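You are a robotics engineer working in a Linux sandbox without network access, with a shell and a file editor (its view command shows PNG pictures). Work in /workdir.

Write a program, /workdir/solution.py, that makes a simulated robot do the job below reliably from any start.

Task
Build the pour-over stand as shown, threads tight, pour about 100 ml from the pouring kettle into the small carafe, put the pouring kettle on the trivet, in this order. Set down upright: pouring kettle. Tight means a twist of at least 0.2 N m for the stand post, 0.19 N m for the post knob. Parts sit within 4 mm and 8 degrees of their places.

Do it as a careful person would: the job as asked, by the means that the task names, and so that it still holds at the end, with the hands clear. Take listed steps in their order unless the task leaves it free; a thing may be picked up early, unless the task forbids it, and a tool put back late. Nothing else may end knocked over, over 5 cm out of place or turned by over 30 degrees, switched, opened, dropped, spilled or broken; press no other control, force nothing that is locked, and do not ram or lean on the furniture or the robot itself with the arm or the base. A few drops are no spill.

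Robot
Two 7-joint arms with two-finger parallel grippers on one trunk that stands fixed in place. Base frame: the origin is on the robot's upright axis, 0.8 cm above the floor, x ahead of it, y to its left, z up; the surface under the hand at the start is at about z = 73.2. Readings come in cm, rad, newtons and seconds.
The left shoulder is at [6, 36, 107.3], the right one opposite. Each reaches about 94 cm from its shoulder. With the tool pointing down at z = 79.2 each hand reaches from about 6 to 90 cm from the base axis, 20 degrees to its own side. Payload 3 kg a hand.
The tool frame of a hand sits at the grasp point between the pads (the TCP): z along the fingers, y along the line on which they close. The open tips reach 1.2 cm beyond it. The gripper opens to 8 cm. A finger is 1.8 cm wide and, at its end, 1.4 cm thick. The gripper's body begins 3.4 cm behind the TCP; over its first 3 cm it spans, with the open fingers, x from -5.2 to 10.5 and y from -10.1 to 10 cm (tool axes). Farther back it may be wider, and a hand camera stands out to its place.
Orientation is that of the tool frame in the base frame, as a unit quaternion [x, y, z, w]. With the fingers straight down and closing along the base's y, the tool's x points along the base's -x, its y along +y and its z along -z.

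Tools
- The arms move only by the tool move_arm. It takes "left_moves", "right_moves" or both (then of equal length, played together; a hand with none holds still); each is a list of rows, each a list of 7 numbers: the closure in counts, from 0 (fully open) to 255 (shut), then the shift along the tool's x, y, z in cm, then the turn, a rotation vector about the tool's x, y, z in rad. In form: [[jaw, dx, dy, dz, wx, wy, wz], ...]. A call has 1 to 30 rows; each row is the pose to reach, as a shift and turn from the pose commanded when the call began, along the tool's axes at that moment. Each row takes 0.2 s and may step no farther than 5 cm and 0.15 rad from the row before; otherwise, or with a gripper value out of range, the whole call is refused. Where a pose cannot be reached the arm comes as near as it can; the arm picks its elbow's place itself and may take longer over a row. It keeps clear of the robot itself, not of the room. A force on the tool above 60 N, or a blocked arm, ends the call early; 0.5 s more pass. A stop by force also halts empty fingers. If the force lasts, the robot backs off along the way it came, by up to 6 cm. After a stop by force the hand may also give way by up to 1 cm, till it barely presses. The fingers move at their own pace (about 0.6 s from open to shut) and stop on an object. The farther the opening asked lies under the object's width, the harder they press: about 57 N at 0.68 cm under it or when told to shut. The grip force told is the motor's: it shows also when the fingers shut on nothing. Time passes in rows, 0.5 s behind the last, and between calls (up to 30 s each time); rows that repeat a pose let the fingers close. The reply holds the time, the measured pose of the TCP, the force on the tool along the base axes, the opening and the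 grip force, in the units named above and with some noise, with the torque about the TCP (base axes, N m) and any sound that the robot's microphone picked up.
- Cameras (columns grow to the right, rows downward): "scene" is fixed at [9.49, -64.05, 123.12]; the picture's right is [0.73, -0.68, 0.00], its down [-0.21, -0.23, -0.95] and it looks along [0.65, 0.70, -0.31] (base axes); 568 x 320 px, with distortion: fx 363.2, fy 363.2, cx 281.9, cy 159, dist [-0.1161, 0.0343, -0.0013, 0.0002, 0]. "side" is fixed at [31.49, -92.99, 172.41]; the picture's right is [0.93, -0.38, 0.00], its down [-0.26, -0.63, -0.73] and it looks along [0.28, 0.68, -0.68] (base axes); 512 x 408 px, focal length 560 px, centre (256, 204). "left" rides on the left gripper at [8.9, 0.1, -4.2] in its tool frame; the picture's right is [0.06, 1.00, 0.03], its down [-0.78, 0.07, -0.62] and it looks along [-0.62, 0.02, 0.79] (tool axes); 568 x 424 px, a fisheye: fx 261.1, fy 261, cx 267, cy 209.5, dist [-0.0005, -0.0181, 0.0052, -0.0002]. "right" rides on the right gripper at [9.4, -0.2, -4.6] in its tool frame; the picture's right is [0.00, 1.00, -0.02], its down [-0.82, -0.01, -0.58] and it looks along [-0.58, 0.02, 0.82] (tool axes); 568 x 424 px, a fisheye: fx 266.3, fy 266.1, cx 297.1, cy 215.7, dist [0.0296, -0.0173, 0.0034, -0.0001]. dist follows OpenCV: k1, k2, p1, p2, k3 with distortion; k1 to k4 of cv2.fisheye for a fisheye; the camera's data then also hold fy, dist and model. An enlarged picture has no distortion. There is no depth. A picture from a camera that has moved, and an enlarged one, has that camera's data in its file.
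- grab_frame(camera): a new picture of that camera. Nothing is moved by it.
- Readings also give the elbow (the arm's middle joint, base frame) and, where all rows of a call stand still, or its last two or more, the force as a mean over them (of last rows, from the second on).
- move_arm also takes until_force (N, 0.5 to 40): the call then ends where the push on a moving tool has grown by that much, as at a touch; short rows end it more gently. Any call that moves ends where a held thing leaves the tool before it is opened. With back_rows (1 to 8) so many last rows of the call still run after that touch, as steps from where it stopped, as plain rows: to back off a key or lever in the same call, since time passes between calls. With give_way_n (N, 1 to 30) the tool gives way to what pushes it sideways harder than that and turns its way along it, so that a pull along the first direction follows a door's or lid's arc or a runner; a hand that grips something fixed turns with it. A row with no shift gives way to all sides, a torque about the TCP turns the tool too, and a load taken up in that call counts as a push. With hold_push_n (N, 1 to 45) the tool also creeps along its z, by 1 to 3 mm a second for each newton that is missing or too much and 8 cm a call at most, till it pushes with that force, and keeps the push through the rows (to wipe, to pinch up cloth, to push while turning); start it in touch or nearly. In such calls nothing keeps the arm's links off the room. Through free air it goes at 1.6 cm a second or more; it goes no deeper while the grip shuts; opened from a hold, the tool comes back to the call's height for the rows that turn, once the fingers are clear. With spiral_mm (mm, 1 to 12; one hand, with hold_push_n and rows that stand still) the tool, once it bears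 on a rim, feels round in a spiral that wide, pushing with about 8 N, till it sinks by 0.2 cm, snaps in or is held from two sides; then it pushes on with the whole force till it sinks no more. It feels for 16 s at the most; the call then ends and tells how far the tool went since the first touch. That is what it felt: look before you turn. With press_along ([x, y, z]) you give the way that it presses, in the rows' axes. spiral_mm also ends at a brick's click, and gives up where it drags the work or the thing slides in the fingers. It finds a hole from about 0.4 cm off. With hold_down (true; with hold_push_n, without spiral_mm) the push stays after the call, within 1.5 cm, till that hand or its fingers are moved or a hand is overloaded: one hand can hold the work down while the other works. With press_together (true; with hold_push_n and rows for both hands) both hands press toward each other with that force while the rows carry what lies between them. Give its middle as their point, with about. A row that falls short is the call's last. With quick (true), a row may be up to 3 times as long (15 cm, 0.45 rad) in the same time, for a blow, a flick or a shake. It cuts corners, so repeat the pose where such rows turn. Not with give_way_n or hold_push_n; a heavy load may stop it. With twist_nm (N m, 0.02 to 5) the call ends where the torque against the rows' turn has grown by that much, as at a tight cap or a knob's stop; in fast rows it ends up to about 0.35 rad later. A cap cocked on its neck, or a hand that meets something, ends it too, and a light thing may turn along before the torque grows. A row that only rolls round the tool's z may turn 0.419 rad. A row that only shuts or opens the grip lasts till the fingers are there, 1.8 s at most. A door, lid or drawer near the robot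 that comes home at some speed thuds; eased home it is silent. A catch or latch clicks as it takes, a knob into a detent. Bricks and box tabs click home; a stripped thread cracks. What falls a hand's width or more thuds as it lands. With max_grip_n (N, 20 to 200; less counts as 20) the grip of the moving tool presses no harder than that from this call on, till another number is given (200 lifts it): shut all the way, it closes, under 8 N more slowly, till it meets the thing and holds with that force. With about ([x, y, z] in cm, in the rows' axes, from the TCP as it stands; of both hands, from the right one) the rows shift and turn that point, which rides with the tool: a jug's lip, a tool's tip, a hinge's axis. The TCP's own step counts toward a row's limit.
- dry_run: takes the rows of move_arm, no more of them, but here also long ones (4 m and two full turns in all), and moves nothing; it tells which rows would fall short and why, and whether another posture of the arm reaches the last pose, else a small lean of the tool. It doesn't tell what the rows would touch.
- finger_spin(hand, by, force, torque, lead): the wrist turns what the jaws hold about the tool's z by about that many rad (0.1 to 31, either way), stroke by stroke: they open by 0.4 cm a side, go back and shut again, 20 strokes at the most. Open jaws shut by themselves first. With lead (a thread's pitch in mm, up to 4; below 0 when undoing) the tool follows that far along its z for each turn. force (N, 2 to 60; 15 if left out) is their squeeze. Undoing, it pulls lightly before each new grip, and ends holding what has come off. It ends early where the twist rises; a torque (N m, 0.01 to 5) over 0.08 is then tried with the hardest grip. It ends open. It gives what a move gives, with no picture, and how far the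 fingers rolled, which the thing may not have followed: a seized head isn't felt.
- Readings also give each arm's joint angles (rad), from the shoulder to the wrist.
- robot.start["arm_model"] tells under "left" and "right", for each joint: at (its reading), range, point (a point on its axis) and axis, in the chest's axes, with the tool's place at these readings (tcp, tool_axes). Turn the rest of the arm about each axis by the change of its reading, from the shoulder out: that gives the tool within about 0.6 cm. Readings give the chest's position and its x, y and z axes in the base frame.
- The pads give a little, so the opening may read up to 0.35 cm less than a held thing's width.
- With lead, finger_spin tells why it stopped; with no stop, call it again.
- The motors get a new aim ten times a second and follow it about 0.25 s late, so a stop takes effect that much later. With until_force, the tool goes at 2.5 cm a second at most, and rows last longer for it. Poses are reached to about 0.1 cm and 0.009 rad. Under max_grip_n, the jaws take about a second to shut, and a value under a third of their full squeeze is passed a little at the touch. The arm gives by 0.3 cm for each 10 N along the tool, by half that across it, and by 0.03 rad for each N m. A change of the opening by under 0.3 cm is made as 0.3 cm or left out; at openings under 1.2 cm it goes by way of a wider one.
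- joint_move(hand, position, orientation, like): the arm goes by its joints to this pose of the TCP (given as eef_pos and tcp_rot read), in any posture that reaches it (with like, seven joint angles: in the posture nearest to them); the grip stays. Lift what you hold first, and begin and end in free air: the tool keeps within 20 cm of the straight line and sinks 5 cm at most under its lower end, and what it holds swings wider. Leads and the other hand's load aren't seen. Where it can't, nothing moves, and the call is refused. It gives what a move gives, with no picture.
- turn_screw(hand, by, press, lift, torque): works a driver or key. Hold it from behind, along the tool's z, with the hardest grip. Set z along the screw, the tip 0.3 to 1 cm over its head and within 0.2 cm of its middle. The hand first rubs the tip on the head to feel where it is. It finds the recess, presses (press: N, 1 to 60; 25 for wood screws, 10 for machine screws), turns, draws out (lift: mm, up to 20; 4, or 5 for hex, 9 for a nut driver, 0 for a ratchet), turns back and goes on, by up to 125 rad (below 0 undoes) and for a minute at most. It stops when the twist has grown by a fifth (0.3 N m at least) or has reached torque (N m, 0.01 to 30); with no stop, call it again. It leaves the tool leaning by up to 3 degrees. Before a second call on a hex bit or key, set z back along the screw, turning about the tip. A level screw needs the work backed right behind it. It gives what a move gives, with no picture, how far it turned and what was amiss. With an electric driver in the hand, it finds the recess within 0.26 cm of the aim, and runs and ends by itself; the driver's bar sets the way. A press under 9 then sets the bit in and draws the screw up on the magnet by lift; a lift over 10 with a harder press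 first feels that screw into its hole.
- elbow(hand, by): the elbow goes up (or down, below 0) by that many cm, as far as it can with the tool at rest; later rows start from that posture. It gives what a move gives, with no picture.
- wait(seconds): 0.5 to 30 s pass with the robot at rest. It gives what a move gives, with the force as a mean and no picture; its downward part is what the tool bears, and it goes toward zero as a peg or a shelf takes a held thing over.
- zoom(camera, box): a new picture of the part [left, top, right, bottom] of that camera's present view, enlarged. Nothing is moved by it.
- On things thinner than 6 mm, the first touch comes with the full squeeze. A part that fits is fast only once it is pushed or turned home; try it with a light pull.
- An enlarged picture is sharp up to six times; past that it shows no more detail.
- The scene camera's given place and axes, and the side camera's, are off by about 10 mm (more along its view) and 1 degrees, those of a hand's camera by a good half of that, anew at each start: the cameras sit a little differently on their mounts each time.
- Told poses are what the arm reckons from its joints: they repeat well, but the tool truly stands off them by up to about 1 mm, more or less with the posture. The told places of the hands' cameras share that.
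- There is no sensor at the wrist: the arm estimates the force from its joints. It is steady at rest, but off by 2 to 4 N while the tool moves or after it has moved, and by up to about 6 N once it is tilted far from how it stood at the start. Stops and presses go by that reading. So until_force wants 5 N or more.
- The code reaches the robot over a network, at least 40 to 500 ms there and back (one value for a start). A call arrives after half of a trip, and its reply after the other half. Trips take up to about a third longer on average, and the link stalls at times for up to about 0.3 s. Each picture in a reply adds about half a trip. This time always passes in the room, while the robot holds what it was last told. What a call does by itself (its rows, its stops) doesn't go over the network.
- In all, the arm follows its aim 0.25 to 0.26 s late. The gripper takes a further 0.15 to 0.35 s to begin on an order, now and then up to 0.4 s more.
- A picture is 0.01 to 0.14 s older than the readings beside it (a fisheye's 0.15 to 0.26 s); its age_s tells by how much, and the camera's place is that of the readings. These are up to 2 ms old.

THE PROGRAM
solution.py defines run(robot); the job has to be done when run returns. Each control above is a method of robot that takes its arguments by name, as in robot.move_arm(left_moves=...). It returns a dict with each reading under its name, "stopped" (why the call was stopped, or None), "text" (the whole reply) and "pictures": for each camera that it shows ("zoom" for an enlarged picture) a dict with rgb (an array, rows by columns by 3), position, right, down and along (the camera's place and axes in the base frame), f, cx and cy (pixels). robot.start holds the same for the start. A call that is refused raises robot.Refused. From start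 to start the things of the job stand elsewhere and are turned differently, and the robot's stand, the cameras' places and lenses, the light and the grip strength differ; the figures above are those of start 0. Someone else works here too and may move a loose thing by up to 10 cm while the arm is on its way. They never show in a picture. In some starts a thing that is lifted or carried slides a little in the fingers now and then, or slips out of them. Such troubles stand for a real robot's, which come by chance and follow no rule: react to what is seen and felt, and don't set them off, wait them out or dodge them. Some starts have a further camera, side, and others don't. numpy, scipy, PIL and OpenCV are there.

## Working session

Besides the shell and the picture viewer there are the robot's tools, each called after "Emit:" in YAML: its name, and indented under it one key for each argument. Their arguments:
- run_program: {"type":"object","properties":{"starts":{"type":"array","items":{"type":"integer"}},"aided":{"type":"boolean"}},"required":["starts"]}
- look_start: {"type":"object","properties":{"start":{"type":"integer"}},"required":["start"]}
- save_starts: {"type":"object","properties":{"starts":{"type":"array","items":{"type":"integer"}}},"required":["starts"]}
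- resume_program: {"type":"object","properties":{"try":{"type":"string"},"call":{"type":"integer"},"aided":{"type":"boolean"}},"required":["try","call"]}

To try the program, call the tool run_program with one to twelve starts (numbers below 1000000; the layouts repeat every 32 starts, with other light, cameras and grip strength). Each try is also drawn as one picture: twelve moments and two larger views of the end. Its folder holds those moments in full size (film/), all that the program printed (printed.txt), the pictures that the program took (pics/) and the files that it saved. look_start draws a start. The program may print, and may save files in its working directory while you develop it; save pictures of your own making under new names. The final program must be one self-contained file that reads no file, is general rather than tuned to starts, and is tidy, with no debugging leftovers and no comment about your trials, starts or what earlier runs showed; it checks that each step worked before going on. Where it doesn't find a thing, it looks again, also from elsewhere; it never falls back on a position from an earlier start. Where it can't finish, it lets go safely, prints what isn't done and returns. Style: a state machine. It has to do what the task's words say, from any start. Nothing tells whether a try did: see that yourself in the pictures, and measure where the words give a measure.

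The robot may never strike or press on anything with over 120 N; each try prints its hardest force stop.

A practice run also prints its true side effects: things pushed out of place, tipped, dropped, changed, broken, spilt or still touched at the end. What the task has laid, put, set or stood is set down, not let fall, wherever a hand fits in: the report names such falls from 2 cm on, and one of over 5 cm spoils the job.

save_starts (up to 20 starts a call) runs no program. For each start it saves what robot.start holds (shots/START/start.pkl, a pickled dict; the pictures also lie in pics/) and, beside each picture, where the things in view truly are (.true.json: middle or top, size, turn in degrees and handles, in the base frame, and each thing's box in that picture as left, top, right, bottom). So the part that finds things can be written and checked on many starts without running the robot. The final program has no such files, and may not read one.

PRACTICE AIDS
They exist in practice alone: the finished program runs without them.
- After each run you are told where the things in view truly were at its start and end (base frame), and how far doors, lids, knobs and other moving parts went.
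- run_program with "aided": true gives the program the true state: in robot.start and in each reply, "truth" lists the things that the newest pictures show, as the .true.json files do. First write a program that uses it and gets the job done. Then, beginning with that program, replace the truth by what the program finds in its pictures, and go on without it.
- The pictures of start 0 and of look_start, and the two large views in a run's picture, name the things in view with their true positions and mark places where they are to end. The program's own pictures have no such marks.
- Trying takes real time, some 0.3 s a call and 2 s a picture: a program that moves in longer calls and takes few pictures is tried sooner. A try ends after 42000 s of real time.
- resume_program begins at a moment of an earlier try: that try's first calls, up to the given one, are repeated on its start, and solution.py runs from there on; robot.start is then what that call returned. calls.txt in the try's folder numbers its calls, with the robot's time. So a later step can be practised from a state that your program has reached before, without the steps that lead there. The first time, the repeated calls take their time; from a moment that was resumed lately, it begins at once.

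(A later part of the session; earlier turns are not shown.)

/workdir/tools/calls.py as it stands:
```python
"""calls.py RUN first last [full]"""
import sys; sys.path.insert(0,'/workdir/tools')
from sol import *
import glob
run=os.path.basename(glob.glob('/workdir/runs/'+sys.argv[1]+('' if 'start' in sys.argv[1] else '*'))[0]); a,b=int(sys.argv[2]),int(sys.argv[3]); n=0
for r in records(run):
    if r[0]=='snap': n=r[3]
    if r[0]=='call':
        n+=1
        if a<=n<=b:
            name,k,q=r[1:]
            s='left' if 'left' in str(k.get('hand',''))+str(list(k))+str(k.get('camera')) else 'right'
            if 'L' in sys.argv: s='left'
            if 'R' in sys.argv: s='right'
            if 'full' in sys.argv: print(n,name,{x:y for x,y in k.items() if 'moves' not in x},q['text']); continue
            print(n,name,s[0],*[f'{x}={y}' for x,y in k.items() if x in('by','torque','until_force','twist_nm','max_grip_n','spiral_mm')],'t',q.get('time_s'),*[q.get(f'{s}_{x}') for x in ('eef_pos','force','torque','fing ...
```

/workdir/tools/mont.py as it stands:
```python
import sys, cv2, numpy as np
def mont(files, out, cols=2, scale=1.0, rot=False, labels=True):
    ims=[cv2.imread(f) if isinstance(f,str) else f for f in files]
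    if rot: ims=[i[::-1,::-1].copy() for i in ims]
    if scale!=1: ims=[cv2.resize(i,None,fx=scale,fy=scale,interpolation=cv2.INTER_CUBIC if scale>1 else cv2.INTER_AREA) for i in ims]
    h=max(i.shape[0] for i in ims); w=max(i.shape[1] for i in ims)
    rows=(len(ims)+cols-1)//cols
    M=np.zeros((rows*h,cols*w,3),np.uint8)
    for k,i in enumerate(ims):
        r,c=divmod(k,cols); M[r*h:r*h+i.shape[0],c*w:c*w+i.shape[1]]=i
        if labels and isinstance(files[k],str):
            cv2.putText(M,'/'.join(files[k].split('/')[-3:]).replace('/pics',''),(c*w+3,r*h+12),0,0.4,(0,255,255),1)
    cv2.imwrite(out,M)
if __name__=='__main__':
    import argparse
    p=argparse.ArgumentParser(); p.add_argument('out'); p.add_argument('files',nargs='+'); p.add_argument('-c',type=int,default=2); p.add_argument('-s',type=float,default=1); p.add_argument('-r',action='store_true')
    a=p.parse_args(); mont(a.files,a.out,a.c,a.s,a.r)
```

Emit:
run_program:
  starts: [408,1013,406,440,437,409,313,23,441]
  aided: true

```text
start 408: the program ran to its end; ended at 1184 s after 671 calls; force stops 1, the hardest at 60 N; side effects: none; picture: runs/091_start408/film.png
truly, at the start (base frame, cm): cork pad middle [57.6, 7.9, 75.4], turned -149.0 degrees; small carafe middle [59.0, 27.1, 80.9], turned -121.0 degrees; brass arm middle [61.6, -6.4, 75.7], turned -67.0 degrees; cone dripper middle [69.0, 24.4, 78.3], turned -1.0 degrees; stand post middle [82.1, 6.7, 76.1], turned -50.0 degrees; post knob middle [60.0, 18.8, 75.7], turned 133.0 degrees; pouring kettle middle [87.2, -24.9, 79.8], turned 129.0 degrees; trivet top [68.3, -20.0, 75.5], turned 176.0 degrees; trivet middle [68.3, -20.0, 75.1], turned -94.0 degrees
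truly, at the end (base frame, cm): cork pad middle [74.9, -3.5, 76.8], turned -169.0 degrees; small carafe middle [74.7, -3.5, 83.4], turned -144.0 degrees; brass arm middle [72.7, -0.4, 92.2], turned -53.0 degrees; cone dripper middle [74.9, -3.5, 93.6], turned -37.0 degrees; stand post middle [69.4, 3.9, 85.5], turned -134.0 degrees; post knob middle [69.4, 3.9, 94.2], turned -177.0 degrees; pouring kettle middle [69.0, -20.2, 80.6], turned 165.0 degrees; trivet top [68.3, -20.0, 75.5], turned 176.0 degrees
truly, parts that move: sample box inner wall turns from 90 (shut) to 0 (open) degrees: -0 at the start, -0 to -0 on the way, -0 at the end; sample box wall top turns from 90 (shut) to 0 (open) degrees: -0 at the start, -0 to -0 on the way, -0 at the end; sample box front wall turns from 90 (shut) to 0 (open) degrees: -0 at the start, -0 to -0 on the way, -0 at the end; sample box left front ear turns from 90 (shut) to 0 (open) degrees: -0 at the start, -0 to -0 on the way, -0 at the end; sample box right front ear turns from 90 (shut) to 0 (open) degrees: -0 at the start, -0 to -0 on the way, -0 at the end; sample box right side turns from 90 (shut) to 0 (open) degrees: -0 at the start, -0 to -0 on the way, -0 at the end; sample box right back ear turns from 90 (shut) to 0 (open) degrees: 0 at the start, 0 to 0 on the way, 0 at the end
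Trouble in PICK: the carafe has been moved
All done; the carafe holds about 100 ml.
poured 100 cpu 121

start 1013: the program ran to its end; ended at 964 s after 613 calls; force stops 0; side effects: none; picture: runs/091_start1013/film.png
truly, at the start (base frame, cm): cork pad middle [66.6, 6.3, 74.4], turned 98.0 degrees; small carafe middle [91.3, 9.5, 79.8], turned 147.0 degrees; brass arm middle [63.8, -9.7, 74.7], turned -112.0 degrees; cone dripper middle [72.5, 18.3, 77.3], turned 47.0 degrees; stand post middle [61.3, 19.4, 74.8], turned 148.0 degrees; post knob middle [77.4, 2.8, 74.6], turned 130.0 degrees; pouring kettle middle [65.2, -42.8, 78.8], turned -32.0 degrees; trivet top [62.0, -26.8, 74.4], turned 161.0 degrees; trivet middle [62.0, -26.8, 74.1], turned -109.0 degrees; stand base middle [76.1, -10.6, 75.2], turned -90.0 degrees
truly, at the end (base frame, cm): cork pad middle [76.0, -13.6, 75.8], turned 96.0 degrees; small carafe middle [75.9, -13.6, 82.3], turned 146.0 degrees; brass arm middle [75.9, -9.7, 91.2], turned -93.0 degrees; cone dripper middle [75.7, -13.6, 92.6], turned 30.0 degrees; stand post middle [76.2, -4.3, 84.4], turned -81.0 degrees; post knob middle [76.2, -4.3, 93.1], turned 167.0 degrees; pouring kettle middle [61.4, -26.6, 79.6], turned -30.0 degrees; trivet top [62.0, -26.8, 74.4], turned 161.0 degrees
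truly, parts that move: sample box inner wall turns from 90 (shut) to 0 (open) degrees: -0 at the start, -0 to -0 on the way, -0 at the end; sample box wall top turns from 90 (shut) to 0 (open) degrees: -0 at the start, -0 to -0 on the way, -0 at the end; sample box front wall turns from 90 (shut) to 0 (open) degrees: -0 at the start, -0 to -0 on the way, -0 at the end; sample box left front ear turns from 90 (shut) to 0 (open) degrees: -0 at the start, -0 to -0 on the way, -0 at the end; sample box right front ear turns from 90 (shut) to 0 (open) degrees: -0 at the start, -0 to -0 on the way, -0 at the end; sample box right side turns from 90 (shut) to 0 (open) degrees: -0 at the start, -0 to -0 on the way, -0 at the end; sample box left side turns from 90 (shut) to 0 (open) degrees: -0 at the start, -0 to -0 on the way, -0 at the end
All done; the carafe holds about 97 ml.
poured 97 cpu 108

start 406: the simulator could not run this start; take another

start 440: the program ran to its end; ended at 911 s after 580 calls; force stops 0; side effects: none; picture: runs/091_start440/film.png
truly, at the start (base frame, cm): cork pad middle [57.6, 7.9, 75.4], turned -149.0 degrees; small carafe middle [59.0, 27.1, 80.9], turned -121.0 degrees; brass arm middle [61.6, -6.4, 75.7], turned -67.0 degrees; cone dripper middle [69.0, 24.4, 78.3], turned -1.0 degrees; stand post middle [82.1, 6.8, 76.1], turned -50.0 degrees; post knob middle [60.0, 18.8, 75.7], turned 133.0 degrees; pouring kettle middle [87.2, -24.9, 79.8], turned 129.0 degrees; trivet top [68.3, -20.0, 75.5], turned 176.0 degrees; trivet middle [68.3, -20.0, 75.1], turned -94.0 degrees; stand base middle [72.8, -0.6, 76.2], turned -54.0 degrees
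truly, at the end (base frame, cm): cork pad middle [74.7, -3.2, 76.8], turned 172.0 degrees; small carafe middle [74.7, -3.4, 83.4], turned -160.0 degrees; brass arm middle [72.4, -0.2, 92.2], turned -55.0 degrees; cone dripper middle [74.6, -3.4, 93.6], turned -41.0 degrees; stand post middle [69.3, 4.2, 85.5], turned -121.0 degrees; post knob middle [69.3, 4.2, 94.2], turned 143.0 degrees; pouring kettle middle [68.4, -20.7, 80.6], turned 105.0 degrees; trivet top [68.3, -20.0, 75.5], turned 176.0 degrees
truly, parts that move: sample box inner wall turns from 90 (shut) to 0 (open) degrees: -0 at the start, -0 to -0 on the way, -0 at the end; sample box wall top turns from 90 (shut) to 0 (open) degrees: -0 at the start, -0 to -0 on the way, -0 at the end; sample box front wall turns from 90 (shut) to 0 (open) degrees: -0 at the start, -0 to -0 on the way, -0 at the end; sample box right front ear turns from 90 (shut) to 0 (open) degrees: -0 at the start, -0 to -0 on the way, -0 at the end; sample box right side turns from 90 (shut) to 0 (open) degrees: -0 at the start, -0 to -0 on the way, -0 at the end; sample box left front ear turns from 90 (shut) to 0 (open) degrees: -0 at the start, -0 to -0 on the way, -0 at the end
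All done; the carafe holds about 97 ml.
poured 97 cpu 107

start 437: the program ran to its end; ended at 1225 s after 599 calls; force stops 0; side effects: none; picture: runs/091_start437/film.png
truly, at the start (base frame, cm): cork pad middle [66.6, 6.3, 74.4], turned 98.0 degrees; small carafe middle [91.3, 9.5, 79.8], turned 147.0 degrees; brass arm middle [63.8, -9.7, 74.7], turned -112.0 degrees; cone dripper middle [72.5, 18.3, 77.3], turned 47.0 degrees; stand post middle [61.3, 19.4, 74.8], turned 148.0 degrees; post knob middle [77.4, 2.8, 74.6], turned 130.0 degrees; pouring kettle middle [65.2, -42.8, 78.8], turned -32.0 degrees; trivet top [62.0, -26.8, 74.4], turned 161.0 degrees
truly, at the end (base frame, cm): cork pad middle [75.8, -13.6, 75.8], turned 102.0 degrees; small carafe middle [75.8, -13.8, 82.3], turned 86.0 degrees; brass arm middle [75.9, -9.8, 91.2], turned -93.0 degrees; cone dripper middle [75.7, -13.6, 92.6], turned 31.0 degrees; stand post middle [76.2, -4.4, 84.4], turned -21.0 degrees; post knob middle [76.2, -4.4, 93.1], turned 53.0 degrees; pouring kettle middle [61.6, -26.6, 79.6], turned -30.0 degrees; trivet top [62.0, -26.8, 74.4], turned 161.0 degrees
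truly, parts that move: sample box inner wall turns from 90 (shut) to 0 (open) degrees: -0 at the start, -0 to -0 on the way, -0 at the end; sample box wall top turns from 90 (shut) to 0 (open) degrees: -0 at the start, -0 to -0 on the way, -0 at the end; sample box front wall turns from 90 (shut) to 0 (open) degrees: -0 at the start, -0 to -0 on the way, -0 at the end; sample box left front ear turns from 90 (shut) to 0 (open) degrees: -0 at the start, -0 to -0 on the way, -0 at the end; sample box right front ear turns from 90 (shut) to 0 (open) degrees: -0 at the start, -0 to -0 on the way, -0 at the end; sample box right side turns from 90 (shut) to 0 (open) degrees: -0 at the start, -0 to -0 on the way, -0 at the end; sample box left side turns from 90 (shut) to 0 (open) degrees: -0 at the start, -0 to -0 on the way, -0 at the end
All done; the carafe holds about 101 ml.
poured 101 cpu 108

start 409: the program ran to its end; ended at 1188 s after 728 calls; force stops 0; side effects: po kettle tipped; spilled 111 ml or g; po kettle was dropped, not set down; something was spilt; picture: runs/091_start409/film.png
truly, at the start (base frame, cm): cork pad middle [67.6, 4.1, 74.0], turned -100.0 degrees; small carafe middle [92.9, 13.2, 79.5], turned 81.0 degrees; brass arm middle [64.8, -8.4, 74.3], turned -112.0 degrees; cone dripper middle [78.7, 7.3, 76.9], turned 146.0 degrees; stand post middle [64.9, 12.8, 82.3], turned -119.0 degrees; post knob middle [66.7, 21.7, 74.3], turned 159.0 degrees; pouring kettle middle [77.8, -34.7, 78.5], turned 129.0 degrees; trivet top [61.2, -25.2, 74.1], turned -175.0 degrees
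truly, at the end (base frame, cm): cork pad middle [75.2, -13.7, 75.4], turned -132.0 degrees; small carafe middle [75.2, -13.7, 82.0], turned 69.0 degrees; brass arm middle [76.6, -9.9, 90.9], turned -88.0 degrees; cone dripper middle [76.8, -13.7, 92.2], turned 132.0 degrees; stand post middle [76.3, -4.5, 84.1], turned -123.0 degrees; post knob middle [76.3, -4.5, 92.8], turned 5.0 degrees; pouring kettle middle [31.6, 70.2, 3.3], turned 30.0 degrees; trivet top [61.2, -25.2, 74.1], turned -175.0 degrees; trivet middle [61.2, -25.2, 73.7], turned -85.0 degrees; stand base middle [75.5, -10.5, 74.8], turned -98.0 degrees
truly, parts that move: sample box inner wall turns from 90 (shut) to 0 (open) degrees: -0 at the start, -0 to -0 on the way, -0 at the end; sample box wall top turns from 90 (shut) to 0 (open) degrees: -0 at the start, -0 to -0 on the way, -0 at the end; sample box left front ear turns from 90 (shut) to 0 (open) degrees: -0 at the start, -0 to -0 on the way, -0 at the end; sample box front wall turns from 90 (shut) to 0 (open) degrees: -0 at the start, -0 to -0 on the way, -0 at the end; sample box right front ear turns from 90 (shut) to 0 (open) degrees: -0 at the start, -0 to -0 on the way, -0 at the end
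Trouble in PICK: the knob has been moved
Trouble in CARRY: no way was found to carry the kettle
Trouble in CARRY: no way was found to carry the kettle
Trouble in CARRY: no way was found to carry the kettle
Trouble in CARRY: no way was found to carry the kettle
Trouble in CARRY: no way was found to carry the kettle
Trouble in CARRY: no way was found to carry the kettle
Trouble in CARRY: no way was found to carry the kettle
Trouble in CARRY: no way was found to carry the kettle
Trouble in PARK: no free way was found for the right arm
Not done: put the kettle on the trivet
poured 98 cpu 116

start 313: the program ran to its end; ended at 1009 s after 591 calls; force stops 0; side effects: none; picture: runs/091_start313/film.png
truly, at the start (base frame, cm): cork pad middle [67.6, 4.1, 74.0], turned -100.0 degrees; small carafe middle [92.9, 13.2, 79.5], turned 81.0 degrees; brass arm middle [64.8, -8.5, 74.3], turned -113.0 degrees; cone dripper middle [78.7, 7.3, 76.9], turned 146.0 degrees; stand post middle [64.9, 12.8, 82.3], turned -119.0 degrees; post knob middle [66.7, 21.7, 74.3], turned 159.0 degrees; pouring kettle middle [77.8, -34.7, 78.5], turned 129.0 degrees; trivet top [61.1, -25.3, 74.1], turned -175.0 degrees
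truly, at the end (base frame, cm): cork pad middle [75.4, -13.0, 75.4], turned -142.0 degrees; small carafe middle [75.4, -13.0, 82.0], turned 53.0 degrees; brass arm middle [76.6, -9.4, 90.9], turned -107.0 degrees; cone dripper middle [75.4, -13.0, 92.2], turned 128.0 degrees; stand post middle [78.2, -4.2, 84.1], turned -12.0 degrees; post knob middle [78.2, -4.2, 92.8], turned -19.0 degrees; pouring kettle middle [61.6, -24.9, 79.3], turned -134.0 degrees; trivet top [61.1, -25.3, 74.1], turned -175.0 degrees
truly, parts that move: sample box inner wall turns from 90 (shut) to 0 (open) degrees: -0 at the start, -0 to -0 on the way, -0 at the end; sample box wall top turns from 90 (shut) to 0 (open) degrees: -0 at the start, -0 to -0 on the way, -0 at the end; sample box left front ear turns from 90 (shut) to 0 (open) degrees: -0 at the start, -0 to -0 on the way, -0 at the end; sample box front wall turns from 90 (shut) to 0 (open) degrees: -0 at the start, -0 to -0 on the way, -0 at the end; sample box right front ear turns from 90 (shut) to 0 (open) degrees: -0 at the start, -0 to -0 on the way, -0 at the end; sample box right side turns from 90 (shut) to 0 (open) degrees: -0 at the start, -0 to -0 on the way, -0 at the end
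All done; the carafe holds about 101 ml.
poured 101 cpu 96

start 23: the program ran to its end; ended at 1012 s after 593 calls; force stops 0; side effects: none; picture: runs/091_start23/film.png
truly, at the start (base frame, cm): cork pad middle [86.9, 25.9, 74.2], turned -104.0 degrees; small carafe middle [64.1, 36.7, 79.7], turned -10.0 degrees; brass arm middle [60.8, 8.8, 74.5], turned -61.0 degrees; cone dripper middle [66.6, 22.5, 77.1], turned 17.0 degrees; stand post middle [56.1, 35.1, 74.6], turned -145.0 degrees; post knob middle [56.2, 24.3, 74.5], turned -26.0 degrees; pouring kettle middle [70.2, -25.2, 78.7], turned 87.0 degrees; trivet top [64.8, -7.8, 74.3], turned -174.0 degrees; lid middle [94.6, 60.3, 100.5], turned -82.0 degrees
truly, at the end (base frame, cm): cork pad middle [75.2, 5.2, 75.6], turned -134.0 degrees; small carafe middle [75.2, 5.0, 82.2], turned -58.0 degrees; brass arm middle [74.1, 9.0, 91.0], turned -75.0 degrees; cone dripper middle [75.1, 5.3, 92.4], turned 62.0 degrees; stand post middle [72.7, 14.2, 84.3], turned -152.0 degrees; post knob middle [72.8, 14.2, 93.0], turned -96.0 degrees; pouring kettle middle [65.2, -8.3, 79.5], turned 135.0 degrees; trivet top [64.8, -7.8, 74.3], turned -174.0 degrees
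truly, parts that move: sample box inner wall turns from 90 (shut) to 0 (open) degrees: -0 at the start, -0 to -0 on the way, -0 at the end; sample box wall top turns from 90 (shut) to 0 (open) degrees: -0 at the start, -0 to -0 on the way, -0 at the end; sample box front wall turns from 90 (shut) to 0 (open) degrees: -0 at the start, -0 to -0 on the way, -0 at the end; sample box right front ear turns from 90 (shut) to 0 (open) degrees: -0 at the start, -0 to -0 on the way, -0 at the end; sample box left front ear turns from 90 (shut) to 0 (open) degrees: -0 at the start, -0 to -0 on the way, -0 at the end; sample box right side turns from 90 (shut) to 0 (open) degrees: -0 at the start, -0 to -0 on the way, -0 at the end
Trouble in CARRY: the left hand did not arrive: stopped (left hand): the held thing left the tool; the commanded pose is now the measured one
Trouble in PICK: the knob is not where it was
All done; the carafe holds about 103 ml.
poured 103 cpu 104

start 441: the program ran to its end; ended at 1055 s after 653 calls; force stops 0; side effects: none; picture: runs/091_start441/film.png
truly, at the start (base frame, cm): cork pad middle [67.6, 4.1, 74.0], turned -100.0 degrees; small carafe middle [92.9, 13.2, 79.5], turned 81.0 degrees; brass arm middle [64.8, -8.4, 74.3], turned -112.0 degrees; cone dripper middle [78.7, 7.3, 76.9], turned 146.0 degrees; stand post middle [64.9, 12.8, 82.3], turned -119.0 degrees; post knob middle [66.7, 21.7, 74.3], turned 159.0 degrees; pouring kettle middle [77.8, -34.7, 78.5], turned 129.0 degrees; trivet top [61.2, -25.2, 74.1], turned -175.0 degrees
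truly, at the end (base frame, cm): cork pad middle [75.0, -13.6, 75.4], turned -122.0 degrees; small carafe middle [75.0, -13.6, 82.0], turned 74.0 degrees; brass arm middle [75.5, -9.7, 90.9], turned -98.0 degrees; cone dripper middle [75.0, -13.5, 92.2], turned 123.0 degrees; stand post middle [76.2, -4.4, 84.1], turned -171.0 degrees; post knob middle [76.2, -4.4, 92.8], turned 121.0 degrees; pouring kettle middle [61.5, -24.8, 79.3], turned -133.0 degrees; trivet top [61.2, -25.2, 74.1], turned -175.0 degrees
truly, parts that move: sample box inner wall turns from 90 (shut) to 0 (open) degrees: -0 at the start, -0 to -0 on the way, -0 at the end; sample box wall top turns from 90 (shut) to 0 (open) degrees: -0 at the start, -0 to -0 on the way, -0 at the end; sample box left front ear turns from 90 (shut) to 0 (open) degrees: -0 at the start, -0 to -0 on the way, -0 at the end; sample box front wall turns from 90 (shut) to 0 (open) degrees: -0 at the start, -0 to -0 on the way, -0 at the end; sample box right front ear turns from 90 (shut) to 0 (open) degrees: -0 at the start, -0 to -0 on the way, -0 at the end; sample box right side turns from 90 (shut) to 0 (open) degrees: -0 at the start, -0 to -0 on the way, -0 at the end; sample box left side turns from 90 (shut) to 0 (open) degrees: -0 at the start, -0 to -0 on the way, -0 at the end
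Trouble in AIM: the brass arm has been moved
All done; the carafe holds about 103 ml.
poured 103 cpu 99
```

```bash
cd /workdir; grep -n "square\|armyaw\|ring\|screw p" runs/091_start409/log.txt | cut -c1-160; awk '/^PLAN \[.water/{f=1} f' runs/091_start409/log.txt | cut -c1-150 | awk 'NR<22 || !/hold p/ || NR>75' | grep -v "pour p" | head -90; grep -n -B6 -A6 "force on\|above 60\|^    !" runs/091_start408/log.txt | cut -c1-200 | head -60
```

```text
205:    screw p107 to_go=-0.91 vain=4
323:    square p164 yaw=-3.84 like=1.4
324:    square p166 yaw=-2.19 like=1.42
325:    square p168 yaw=0.17 like=1.4
326:    screw p168 to_go=-2.26 vain=1
330:    armyaw p169 rot=[0.   0.01 1.79]
348:    ring p180 aside=0.0
PLAN ['water'] left  call 569 t 955.5 cpu 90 cost 0.8
PICK ['water'] right  call 569 t 955.5 cpu 90 cost 4.8
    measure p184 kettle by=[ 0.34  0.08 -0.  ] like=0.95 err=[ 0.32  0.16 -0.26]
    measure p185 kettle by=[-0.31 -0.1   0.  ] like=0.98 err=[ 0.01  0.06 -0.26]
LIFT ['water'] right  call 583 t 974.9 cpu 90 cost 4.8
    hold p186 kettle by=[-0.01 -0.   -0.07] rot=[ 0.1  -0.41 -0.09] like=1.13 err=[-0.06 -0.01 -0.05]
CARRY ['water'] right  call 585 t 976.7 cpu 91 cost 4.8
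POUR ['water'] right  call 587 t 987.9 cpu 91 cost 4.8
    measure p187 base by=[ 0.01 -0.1  -0.  ] like=1.49 err=[ 0.18 -0.02 -0.1 ]
    hold p190 kettle by=[0.39 0.   1.23] rot=[-3.39 31.94 -3.02] like=1.19 err=[ 0.37  0.14 -0.01]
    hold p192 kettle by=[ 0.01  0.   -0.16] rot=[-0.01  2.06  0.84] like=1.17 err=[0.28 0.02 0.27]
    hold p194 kettle by=[-0.   -0.   -0.01] rot=[-0.01  0.71  0.1 ] like=1.19 err=[0.31 0.06 0.27]
    hold p196 kettle by=[ 0.01 -0.   -0.  ] rot=[-0.03  0.83  0.16] like=1.15 err=[0.37 0.13 0.28]
    hold p198 kettle by=[ 0.   -0.    0.01] rot=[-0.04  0.73  0.13] like=1.13 err=[0.39 0.11 0.3 ]
    hold p200 kettle by=[-0.01 -0.   -0.  ] rot=[-0.09  1.05  0.13] like=1.14 err=[0.34 0.05 0.32]
PLAN ['kettle'] right  call 709 t 1151.1 cpu 112 cost 1.2
CARRY ['kettle'] right  call 710 t 1151.1 cpu 113 cost 1.2
Trouble in CARRY: no way was found to carry the kettle
RECOVER ['kettle'] right  call 713 t 1156.9 cpu 113 cost 1.2
SEARCH ['kettle'] right  call 713 t 1156.9 cpu 113 cost 1.2
PLAN ['kettle'] right  call 713 t 1156.9 cpu 113 cost 1.2
    hold p255 kettle by=[-0.  0.  0.] rot=[-0.04 -0.14  0.05] like=1.22 err=[0.04 0.12 0.08]
CARRY ['kettle'] right  call 714 t 1156.9 cpu 113 cost 1.2
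Trouble in CARRY: no way was found to carry the kettle
RECOVER ['kettle'] right  call 714 t 1156.9 cpu 113 cost 1.2
SEARCH ['kettle'] right  call 714 t 1156.9 cpu 113 cost 1.2
PLAN ['kettle'] right  call 714 t 1156.9 cpu 113 cost 1.2
    hold p256 kettle by=[-0.  0. -0.] rot=[-0.02 -0.04  0.04] like=1.21 err=[0.04 0.12 0.08]
CARRY ['kettle'] right  call 715 t 1156.9 cpu 113 cost 1.2
Trouble in CARRY: no way was found to carry the kettle
RECOVER ['kettle'] right  call 715 t 1156.9 cpu 113 cost 1.2
SEARCH ['kettle'] right via call 715 t 1156.9 cpu 113 cost 1.2
PLAN ['kettle'] right via call 715 t 1156.9 cpu 113 cost 1.2
    hold p257 kettle by=[ 0.  0. -0.] rot=[-0.01 -0.02  0.02] like=1.21 err=[0.04 0.13 0.08]
CARRY ['kettle'] right via call 716 t 1156.9 cpu 114 cost 1.2
Trouble in CARRY: no way was found to carry the kettle
RECOVER ['kettle'] right via call 716 t 1156.9 cpu 114 cost 1.2
SEARCH ['kettle'] right via call 716 t 1156.9 cpu 114 cost 1.2
PLAN ['kettle'] right via call 716 t 1156.9 cpu 114 cost 1.2
    hold p258 kettle by=[ 0.  0. -0.] rot=[-0.    0.02  0.01] like=1.22 err=[0.03 0.13 0.08]
CARRY ['kettle'] right via call 717 t 1156.9 cpu 114 cost 1.2
Trouble in CARRY: no way was found to carry the kettle
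RECOVER ['kettle'] right via call 717 t 1156.9 cpu 114 cost 1.2
SEARCH ['kettle'] right via call 717 t 1156.9 cpu 114 cost 1.2
PLAN ['kettle'] right via call 717 t 1156.9 cpu 114 cost 1.2
    hold p259 kettle by=[ 0.  0. -0.] rot=[0.   0.03 0.03] like=1.22 err=[0.02 0.12 0.07]
CARRY ['kettle'] right via call 718 t 1156.9 cpu 114 cost 1.2
Trouble in CARRY: no way was found to carry the kettle
RECOVER ['kettle'] right via call 718 t 1156.9 cpu 115 cost 1.2
SEARCH ['kettle'] right via call 718 t 1156.9 cpu 115 cost 1.2
PLAN ['kettle'] right via call 718 t 1156.9 cpu 115 cost 1.2
    hold p260 kettle by=[ 0.    0.   -0.01] rot=[-0.    0.07  0.04] like=1.23 err=[0.01 0.12 0.06]
CARRY ['kettle'] right via call 719 t 1156.9 cpu 115 cost 1.2
Trouble in CARRY: no way was found to carry the kettle
RECOVER ['kettle'] right via call 719 t 1156.9 cpu 115 cost 1.2
SEARCH ['kettle'] right via call 719 t 1156.9 cpu 115 cost 1.2
PLAN ['kettle'] right via call 719 t 1156.9 cpu 115 cost 1.2
    hold p261 kettle by=[ 0.  0. -0.] rot=[-0.01  0.04  0.  ] like=1.23 err=[0.   0.12 0.05]
CARRY ['kettle'] right via call 720 t 1156.9 cpu 115 cost 1.2
Trouble in CARRY: no way was found to carry the kettle
LET_GO ['kettle'] right via call 720 t 1156.9 cpu 115 cost 1.2
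    ! move_arm   {'right hand out of reach, approached as far as the arm can': 'row 22 (row 22: joint 2, 5 at its end (1 is at the shoulder); short by
    ! move_arm   {'right hand out of reach, approached as far as the arm can': 'row 11 (row 11: joint 2, 5 at its end (1 is at the shoulder); short by
    ! move_arm   {'right hand out of reach, approached as far as the arm can': 'row 11 (row 11: joint 2, 5 at its end (1 is at the shoulder); short by
    ! move_arm   {'right hand out of reach, approached as far as the arm can': 'row 11 (row 11: joint 2, 5 at its end (1 is at the shoulder); short by
    ! move_arm   {'right hand out of reach, approached as far as the arm can': 'row 11 (row 11: joint 2, 5 at its end (1 is at the shoulder); short by
    ! move_arm   {'heard': 'thud, thud'}
PARK ['kettle'] right via call 728 t 1187.7 cpu 116 cost 1.2
Trouble in PARK: no free way was found for the right arm
Not done: put the kettle on the trivet
poured 98 cpu 116
208-    measure p109 base by=[ 0.03 -0.01  0.  ] like=1.46 err=[-0.16  0.   -0.3 ]
209-    check p109 post off=[-0.04  0.    0.  ] rot=[-0.    0.03  0.  ] like=1.47 err=[-0.17 -0.02 -0.35]
210-PLAN ['brass arm'] right  call 347 t 633.8 cpu 87 cost 0.8
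211-PICK ['brass arm'] left  call 347 t 633.8 cpu 88 cost 1.7
212-    measure p112 brass arm by=[ 0.1  -0.02 -0.  ] like=1.34 err=[ 0.02 -0.08 -0.3 ]
213-    measure p113 brass arm by=[ 0.08  0.04 -0.  ] like=1.24 err=[ 0.1  -0.03 -0.3 ]
214:    ! move_arm  stopped in row 1 (left hand): the force on the tool passed its limit at 60 N (the readings are from after the stop); the commanded {'stops so far': '1, the hardest at 60 N'}
215-LIFT ['brass arm'] left  call 361 t 657.2 cpu 89 cost 1.7
216:    ! move_arm   {'stops so far': '1, the hardest at 60 N'}
217-    hold p114 brass arm by=[ 0.02 -0.   -0.11] rot=[ 0.22 -0.42  0.45] like=1.43 err=[ 0.1   0.05 -0.16]
218-CARRY ['brass arm'] left  call 363 t 659.7 cpu 89 cost 1.7
219:    ! joint_move   {'stops so far': '1, the hardest at 60 N'}
220:    ! joint_move   {'stops so far': '1, the hardest at 60 N'}
221:    ! move_arm   {'stops so far': '1, the hardest at 60 N'}
222-AIM ['brass arm'] left  call 366 t 664.4 cpu 90 cost 1.7
223-    hold p115 brass arm by=[ 0.02 -0.   -0.02] rot=[0.11 0.07 0.2 ] like=1.45 err=[-0.    0.   -0.15]
224-    around p117 knob like=1.09
225-    measure p118 base by=[0.12 0.03 0.  ] like=1.49 err=[-0.04  0.03 -0.3 ]
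226-    measure p118 post by=[0.05 0.04 0.  ] like=1.46 err=[ 0.05  0.05 -0.35]
227:    ! move_arm   {'stops so far': '1, the hardest at 60 N'}
228-    hold p119 brass arm by=[ 0.01  0.   -0.  ] rot=[0.04 0.09 0.02] like=1.46 err=[ 0.05 -0.04 -0.16]
229-    aim p119 miss=[-0.02  0.04]
230-SEAT ['brass arm'] left  call 372 t 668.6 cpu 91 cost 1.7
231:    ! move_arm   {'stops so far': '1, the hardest at 60 N'}
232:    ! move_arm  stopped in row 18 (left hand): the force on the tool changed by as much as was asked; the commanded pose now lies on the row's lin {'stops so far': '1, the hardest at 60 N'}
233-    seat p119 high=0.05
234-RELEASE ['brass arm'] left  call 374 t 679.1 cpu 91 cost 1.7
235:    ! move_arm   {'stops so far': '1, the hardest at 60 N'}
236:    ! move_arm   {'stops so far': '1, the hardest at 60 N'}
237-CHECK ['brass arm'] left  call 376 t 683.9 cpu 91 cost 1.7
238-    measure p120 base by=[-0.05 -0.09  0.  ] like=1.51 err=[-0.04 -0.02 -0.3 ]
239-    check p120 brass arm off=[-0.01  0.05 -0.  ] rot=[-0.14  2.15 -0.01] like=1.43 err=[ 0.03 -0.04 -0.21]
240-PLAN ['knob'] left  call 377 t 683.9 cpu 91 cost 1.7
241-PICK ['knob'] left  call 377 t 683.9 cpu 92 cost 2.8
242:    ! move_arm   {'stops so far': '1, the hardest at 60 N'}
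243:    ! joint_move   {'stops so far': '1, the hardest at 60 N'}
244:    ! joint_move   {'stops so far': '1, the hardest at 60 N'}
245:    ! move_arm   {'stops so far': '1, the hardest at 60 N'}
246-    around p122 knob like=1.01
247-    measure p123 knob by=[ 0.21 -0.    0.  ] like=1.46 err=[ 0.12  0.08 -0.35]
248:    ! move_arm   {'stops so far': '1, the hardest at 60 N'}
249-    measure p124 knob by=[0.03 0.01 0.  ] like=1.47 err=[ 0.15  0.08 -0.35]
250:    ! move_arm   {'stops so far': '1, the hardest at 60 N'}
251:    ! move_arm   {'stops so far': '1, the hardest at 60 N'}
252-LIFT ['knob'] left  call 388 t 700.0 cpu 93 cost 2.8
253:    ! move_arm   {'stops so far': '1, the hardest at 60 N'}
254-    hold p125 knob by=[-0.01  0.   -0.11] rot=[-0.01 -0.21 -0.  ] like=1.39 err=[ 0.1   0.08 -0.2 ]
255-CARRY ['knob'] left  call 390 t 702.5 cpu 93 cost 2.8
256:    ! joint_move   {'stops so far': '1, the hardest at 60 N'}
257:    ! joint_move   {'stops so far': '1, the hardest at 60 N'}
258:    ! move_arm   {'stops so far': '1, the hardest at 60 N'}
259-AIM ['knob'] left  call 393 t 709.7 cpu 94 cost 1.3
260-    hold p126 knob by=[ 0.    0.   -0.02] rot=[-0.01 -0.09 -0.  ] like=1.36 err=[ 0.06  0.14 -0.16]
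261-    measure p129 base by=[0. 0. 0.] like=1.49 err=[-0.04 -0.02 -0.3 ]
262-    measure p129 post by=[0.06 0.07 0.  ] like=1.48 err=[ 0.05  0.03 -0.35]
263:    ! move_arm   {'stops so far': '1, the hardest at 60 N'}
264-    hold p130 knob by=[ 0.  0. -0.] rot=[-0.01 -0.05 -0.  ] like=1.39 err=[ 0.06  0.11 -0.23]
265-    aim p130 miss=[ 0.   -0.03]
266-SEAT ['knob'] left  call 399 t 714.1 cpu 94 cost 1.3
267:    ! move_arm  stopped in row 14 (left hand): the force on the tool changed by as much as was asked; the commanded pose now lies on the row's lin {'stops so far': '1, the hardest at 60 N'}
```

```bash
cd /workdir/tools; python calls.py 091_start409 582 600 R | cut -c1-150; python calls.py 091_start409 708 728 R | grep -v zoom | cut -c1-150; grep "pour p" ../runs/091_start409/log.txt | cut -c1-90 | head -14; python rl.py 091:409 185,186,187,188,189,190,191,253,254 3 0.65
```

```text
582 move_arm r until_force=8 t 973.7 [72.57, -28.09, 80.5] [1.7, -2.7, 1.0] [0.32, 0.27, 0.18] 3.9 
583 move_arm r max_grip_n=200.0 t 974.9 [72.55, -28.08, 80.51] [0.0, -1.9, 2.3] [-0.03, 0.29, -0.04] 2.0 
584 move_arm r t 976.7 [72.49, -28.09, 82.48] [2.0, -1.1, -3.7] [0.44, 0.26, -0.12] 2.0 
585 zoom r t None None None None None 
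586 move_arm r t 982.6 [66.4, -25.72, 104.92] [1.5, -2.2, -5.5] [0.49, -0.05, 0.26] 1.97 
587 move_arm r t 987.9 [58.64, -3.97, 101.84] [2.2, -2.4, -1.5] [0.26, 0.45, 0.32] 1.97 
588 move_arm r max_grip_n=200 t 989.3 [58.64, -3.97, 101.85] [2.5, -2.4, -1.7] [0.27, 0.45, 0.33] 1.97 
589 joint_move r t 991.8 [58.64, -3.99, 101.84] [0.9, -1.5, -4.1] [0.36, 0.32, -0.04] 1.97 
590 joint_move r t 994.0 [58.63, -3.99, 101.85] [1.5, -1.1, -3.1] [0.2, 0.44, -0.03] 1.97 
591 move_arm r t 994.8 [58.64, -3.98, 101.85] [1.6, -0.9, -2.9] [0.19, 0.45, -0.04] 1.97 
592 zoom r t None None None None None 
593 zoom r t None None None None None 
594 zoom r t None None None None None 
595 grab_frame r t None None None None None 
596 move_arm r t 1004.3 [58.24, -4.51, 103.15] [0.2, -1.8, -3.0] [0.43, 0.2, -0.09] 1.97 
597 move_arm r t 1008.9 [57.65, -4.54, 103.08] [2.0, -1.6, -3.4] [0.14, 0.22, 0.18] 1.97 
598 move_arm r t 1011.5 [57.65, -4.55, 103.09] [2.1, -1.2, -3.3] [0.1, 0.2, 0.11] 1.97 
599 zoom r t None None None None None 
600 zoom r t None None None None None 
708 move_arm r t 1146.9 [58.33, -4.69, 104.09] [2.7, -1.8, -1.4] [0.1, 0.25, 0.24] 1.96 
709 move_arm r t 1151.1 [57.97, -4.41, 102.54] [1.9, -1.6, -3.5] [0.3, 0.21, 0.31] 1.96 
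711 joint_move r t 1153.9 [57.96, -4.41, 102.49] [0.2, -1.9, -2.3] [0.33, 0.18, 0.27] 1.96 
712 joint_move r t 1156.1 [57.91, -4.41, 102.53] [1.5, -1.4, -2.9] [0.19, 0.23, 0.21] 1.96 
713 move_arm r t 1156.9 [57.9, -4.42, 102.53] [1.1, -1.3, -3.0] [0.19, 0.21, 0.19] 1.96 
721 move_arm r until_force=6 t 1167.2 [57.92, -4.43, 98.27] [1.1, -1.5, -2.1] [0.31, 0.16, 0.25] 1.96 
722 move_arm r until_force=6 t 1172.2 [57.86, -4.27, 94.87] [-2.5, -1.5, 1.2] [0.12, -0.13, 0.21] 1.96 
723 move_arm r until_force=6 t 1175.0 [57.86, -4.29, 93.79] [-2.2, -1.7, 0.6] [-0.08, -0.32, 0.22] 1.96 
724 move_arm r until_force=6 t 1177.9 [57.91, -4.19, 92.74] [0.8, -1.5, 2.3] [-0.02, -0.39, 0.3] 1.97 
725 move_arm r until_force=6 t 1180.7 [57.87, -4.12, 91.62] [1.8, -3.1, 2.3] [-0.23, -0.23, 0.35] 1.97 
726 move_arm r until_force=6 t 1183.5 [57.86, -4.07, 90.5] [1.0, -1.3, -3.1] [0.43, 0.25, 0.16] 1.96 
727 move_arm r max_grip_n=200 t 1184.5 [57.85, -4.06, 90.53] [2.6, -1.2, 1.0] [0.06, 0.08, 0.18] 3.86 
728 move_arm r t 1187.7 [51.97, -6.77, 93.31] [2.9, -2.0, 1.4] [0.22, 0.22, 0.15] 3.86 
    pour p191 tilt=5.73 poured=0.0 ml=12.29 wet=False merit=0.0
    pour p193 tilt=8.02 poured=0.0 ml=26.57 wet=False merit=0.0
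    pour p195 tilt=10.31 poured=0.0 ml=27.66 wet=False merit=0.01
    pour p197 tilt=12.61 poured=0.0 ml=88.65 wet=False merit=0.0
    pour p199 tilt=14.9 poured=0.0 ml=27.66 wet=False merit=0.01
    pour p201 tilt=17.19 poured=0.0 ml=27.66 wet=False merit=0.0
    pour p203 tilt=19.48 poured=0.0 ml=125.23 wet=False merit=0.0
    pour p205 tilt=21.77 poured=0.0 ml=12.29 wet=False merit=0.02
    pour p207 tilt=24.06 poured=26.4 ml=52.99 wet=True merit=0.07
    pour p209 tilt=24.06 poured=27.66 ml=27.66 wet=True merit=0.37
    pour p211 tilt=24.06 poured=27.66 ml=27.66 wet=True merit=0.38
    pour p213 tilt=24.06 poured=27.66 ml=27.66 wet=True merit=0.38
    pour p215 tilt=26.36 poured=45.26 ml=45.26 wet=True merit=0.91
    pour p217 tilt=26.36 poured=43.05 ml=43.05 wet=True merit=0.9
```

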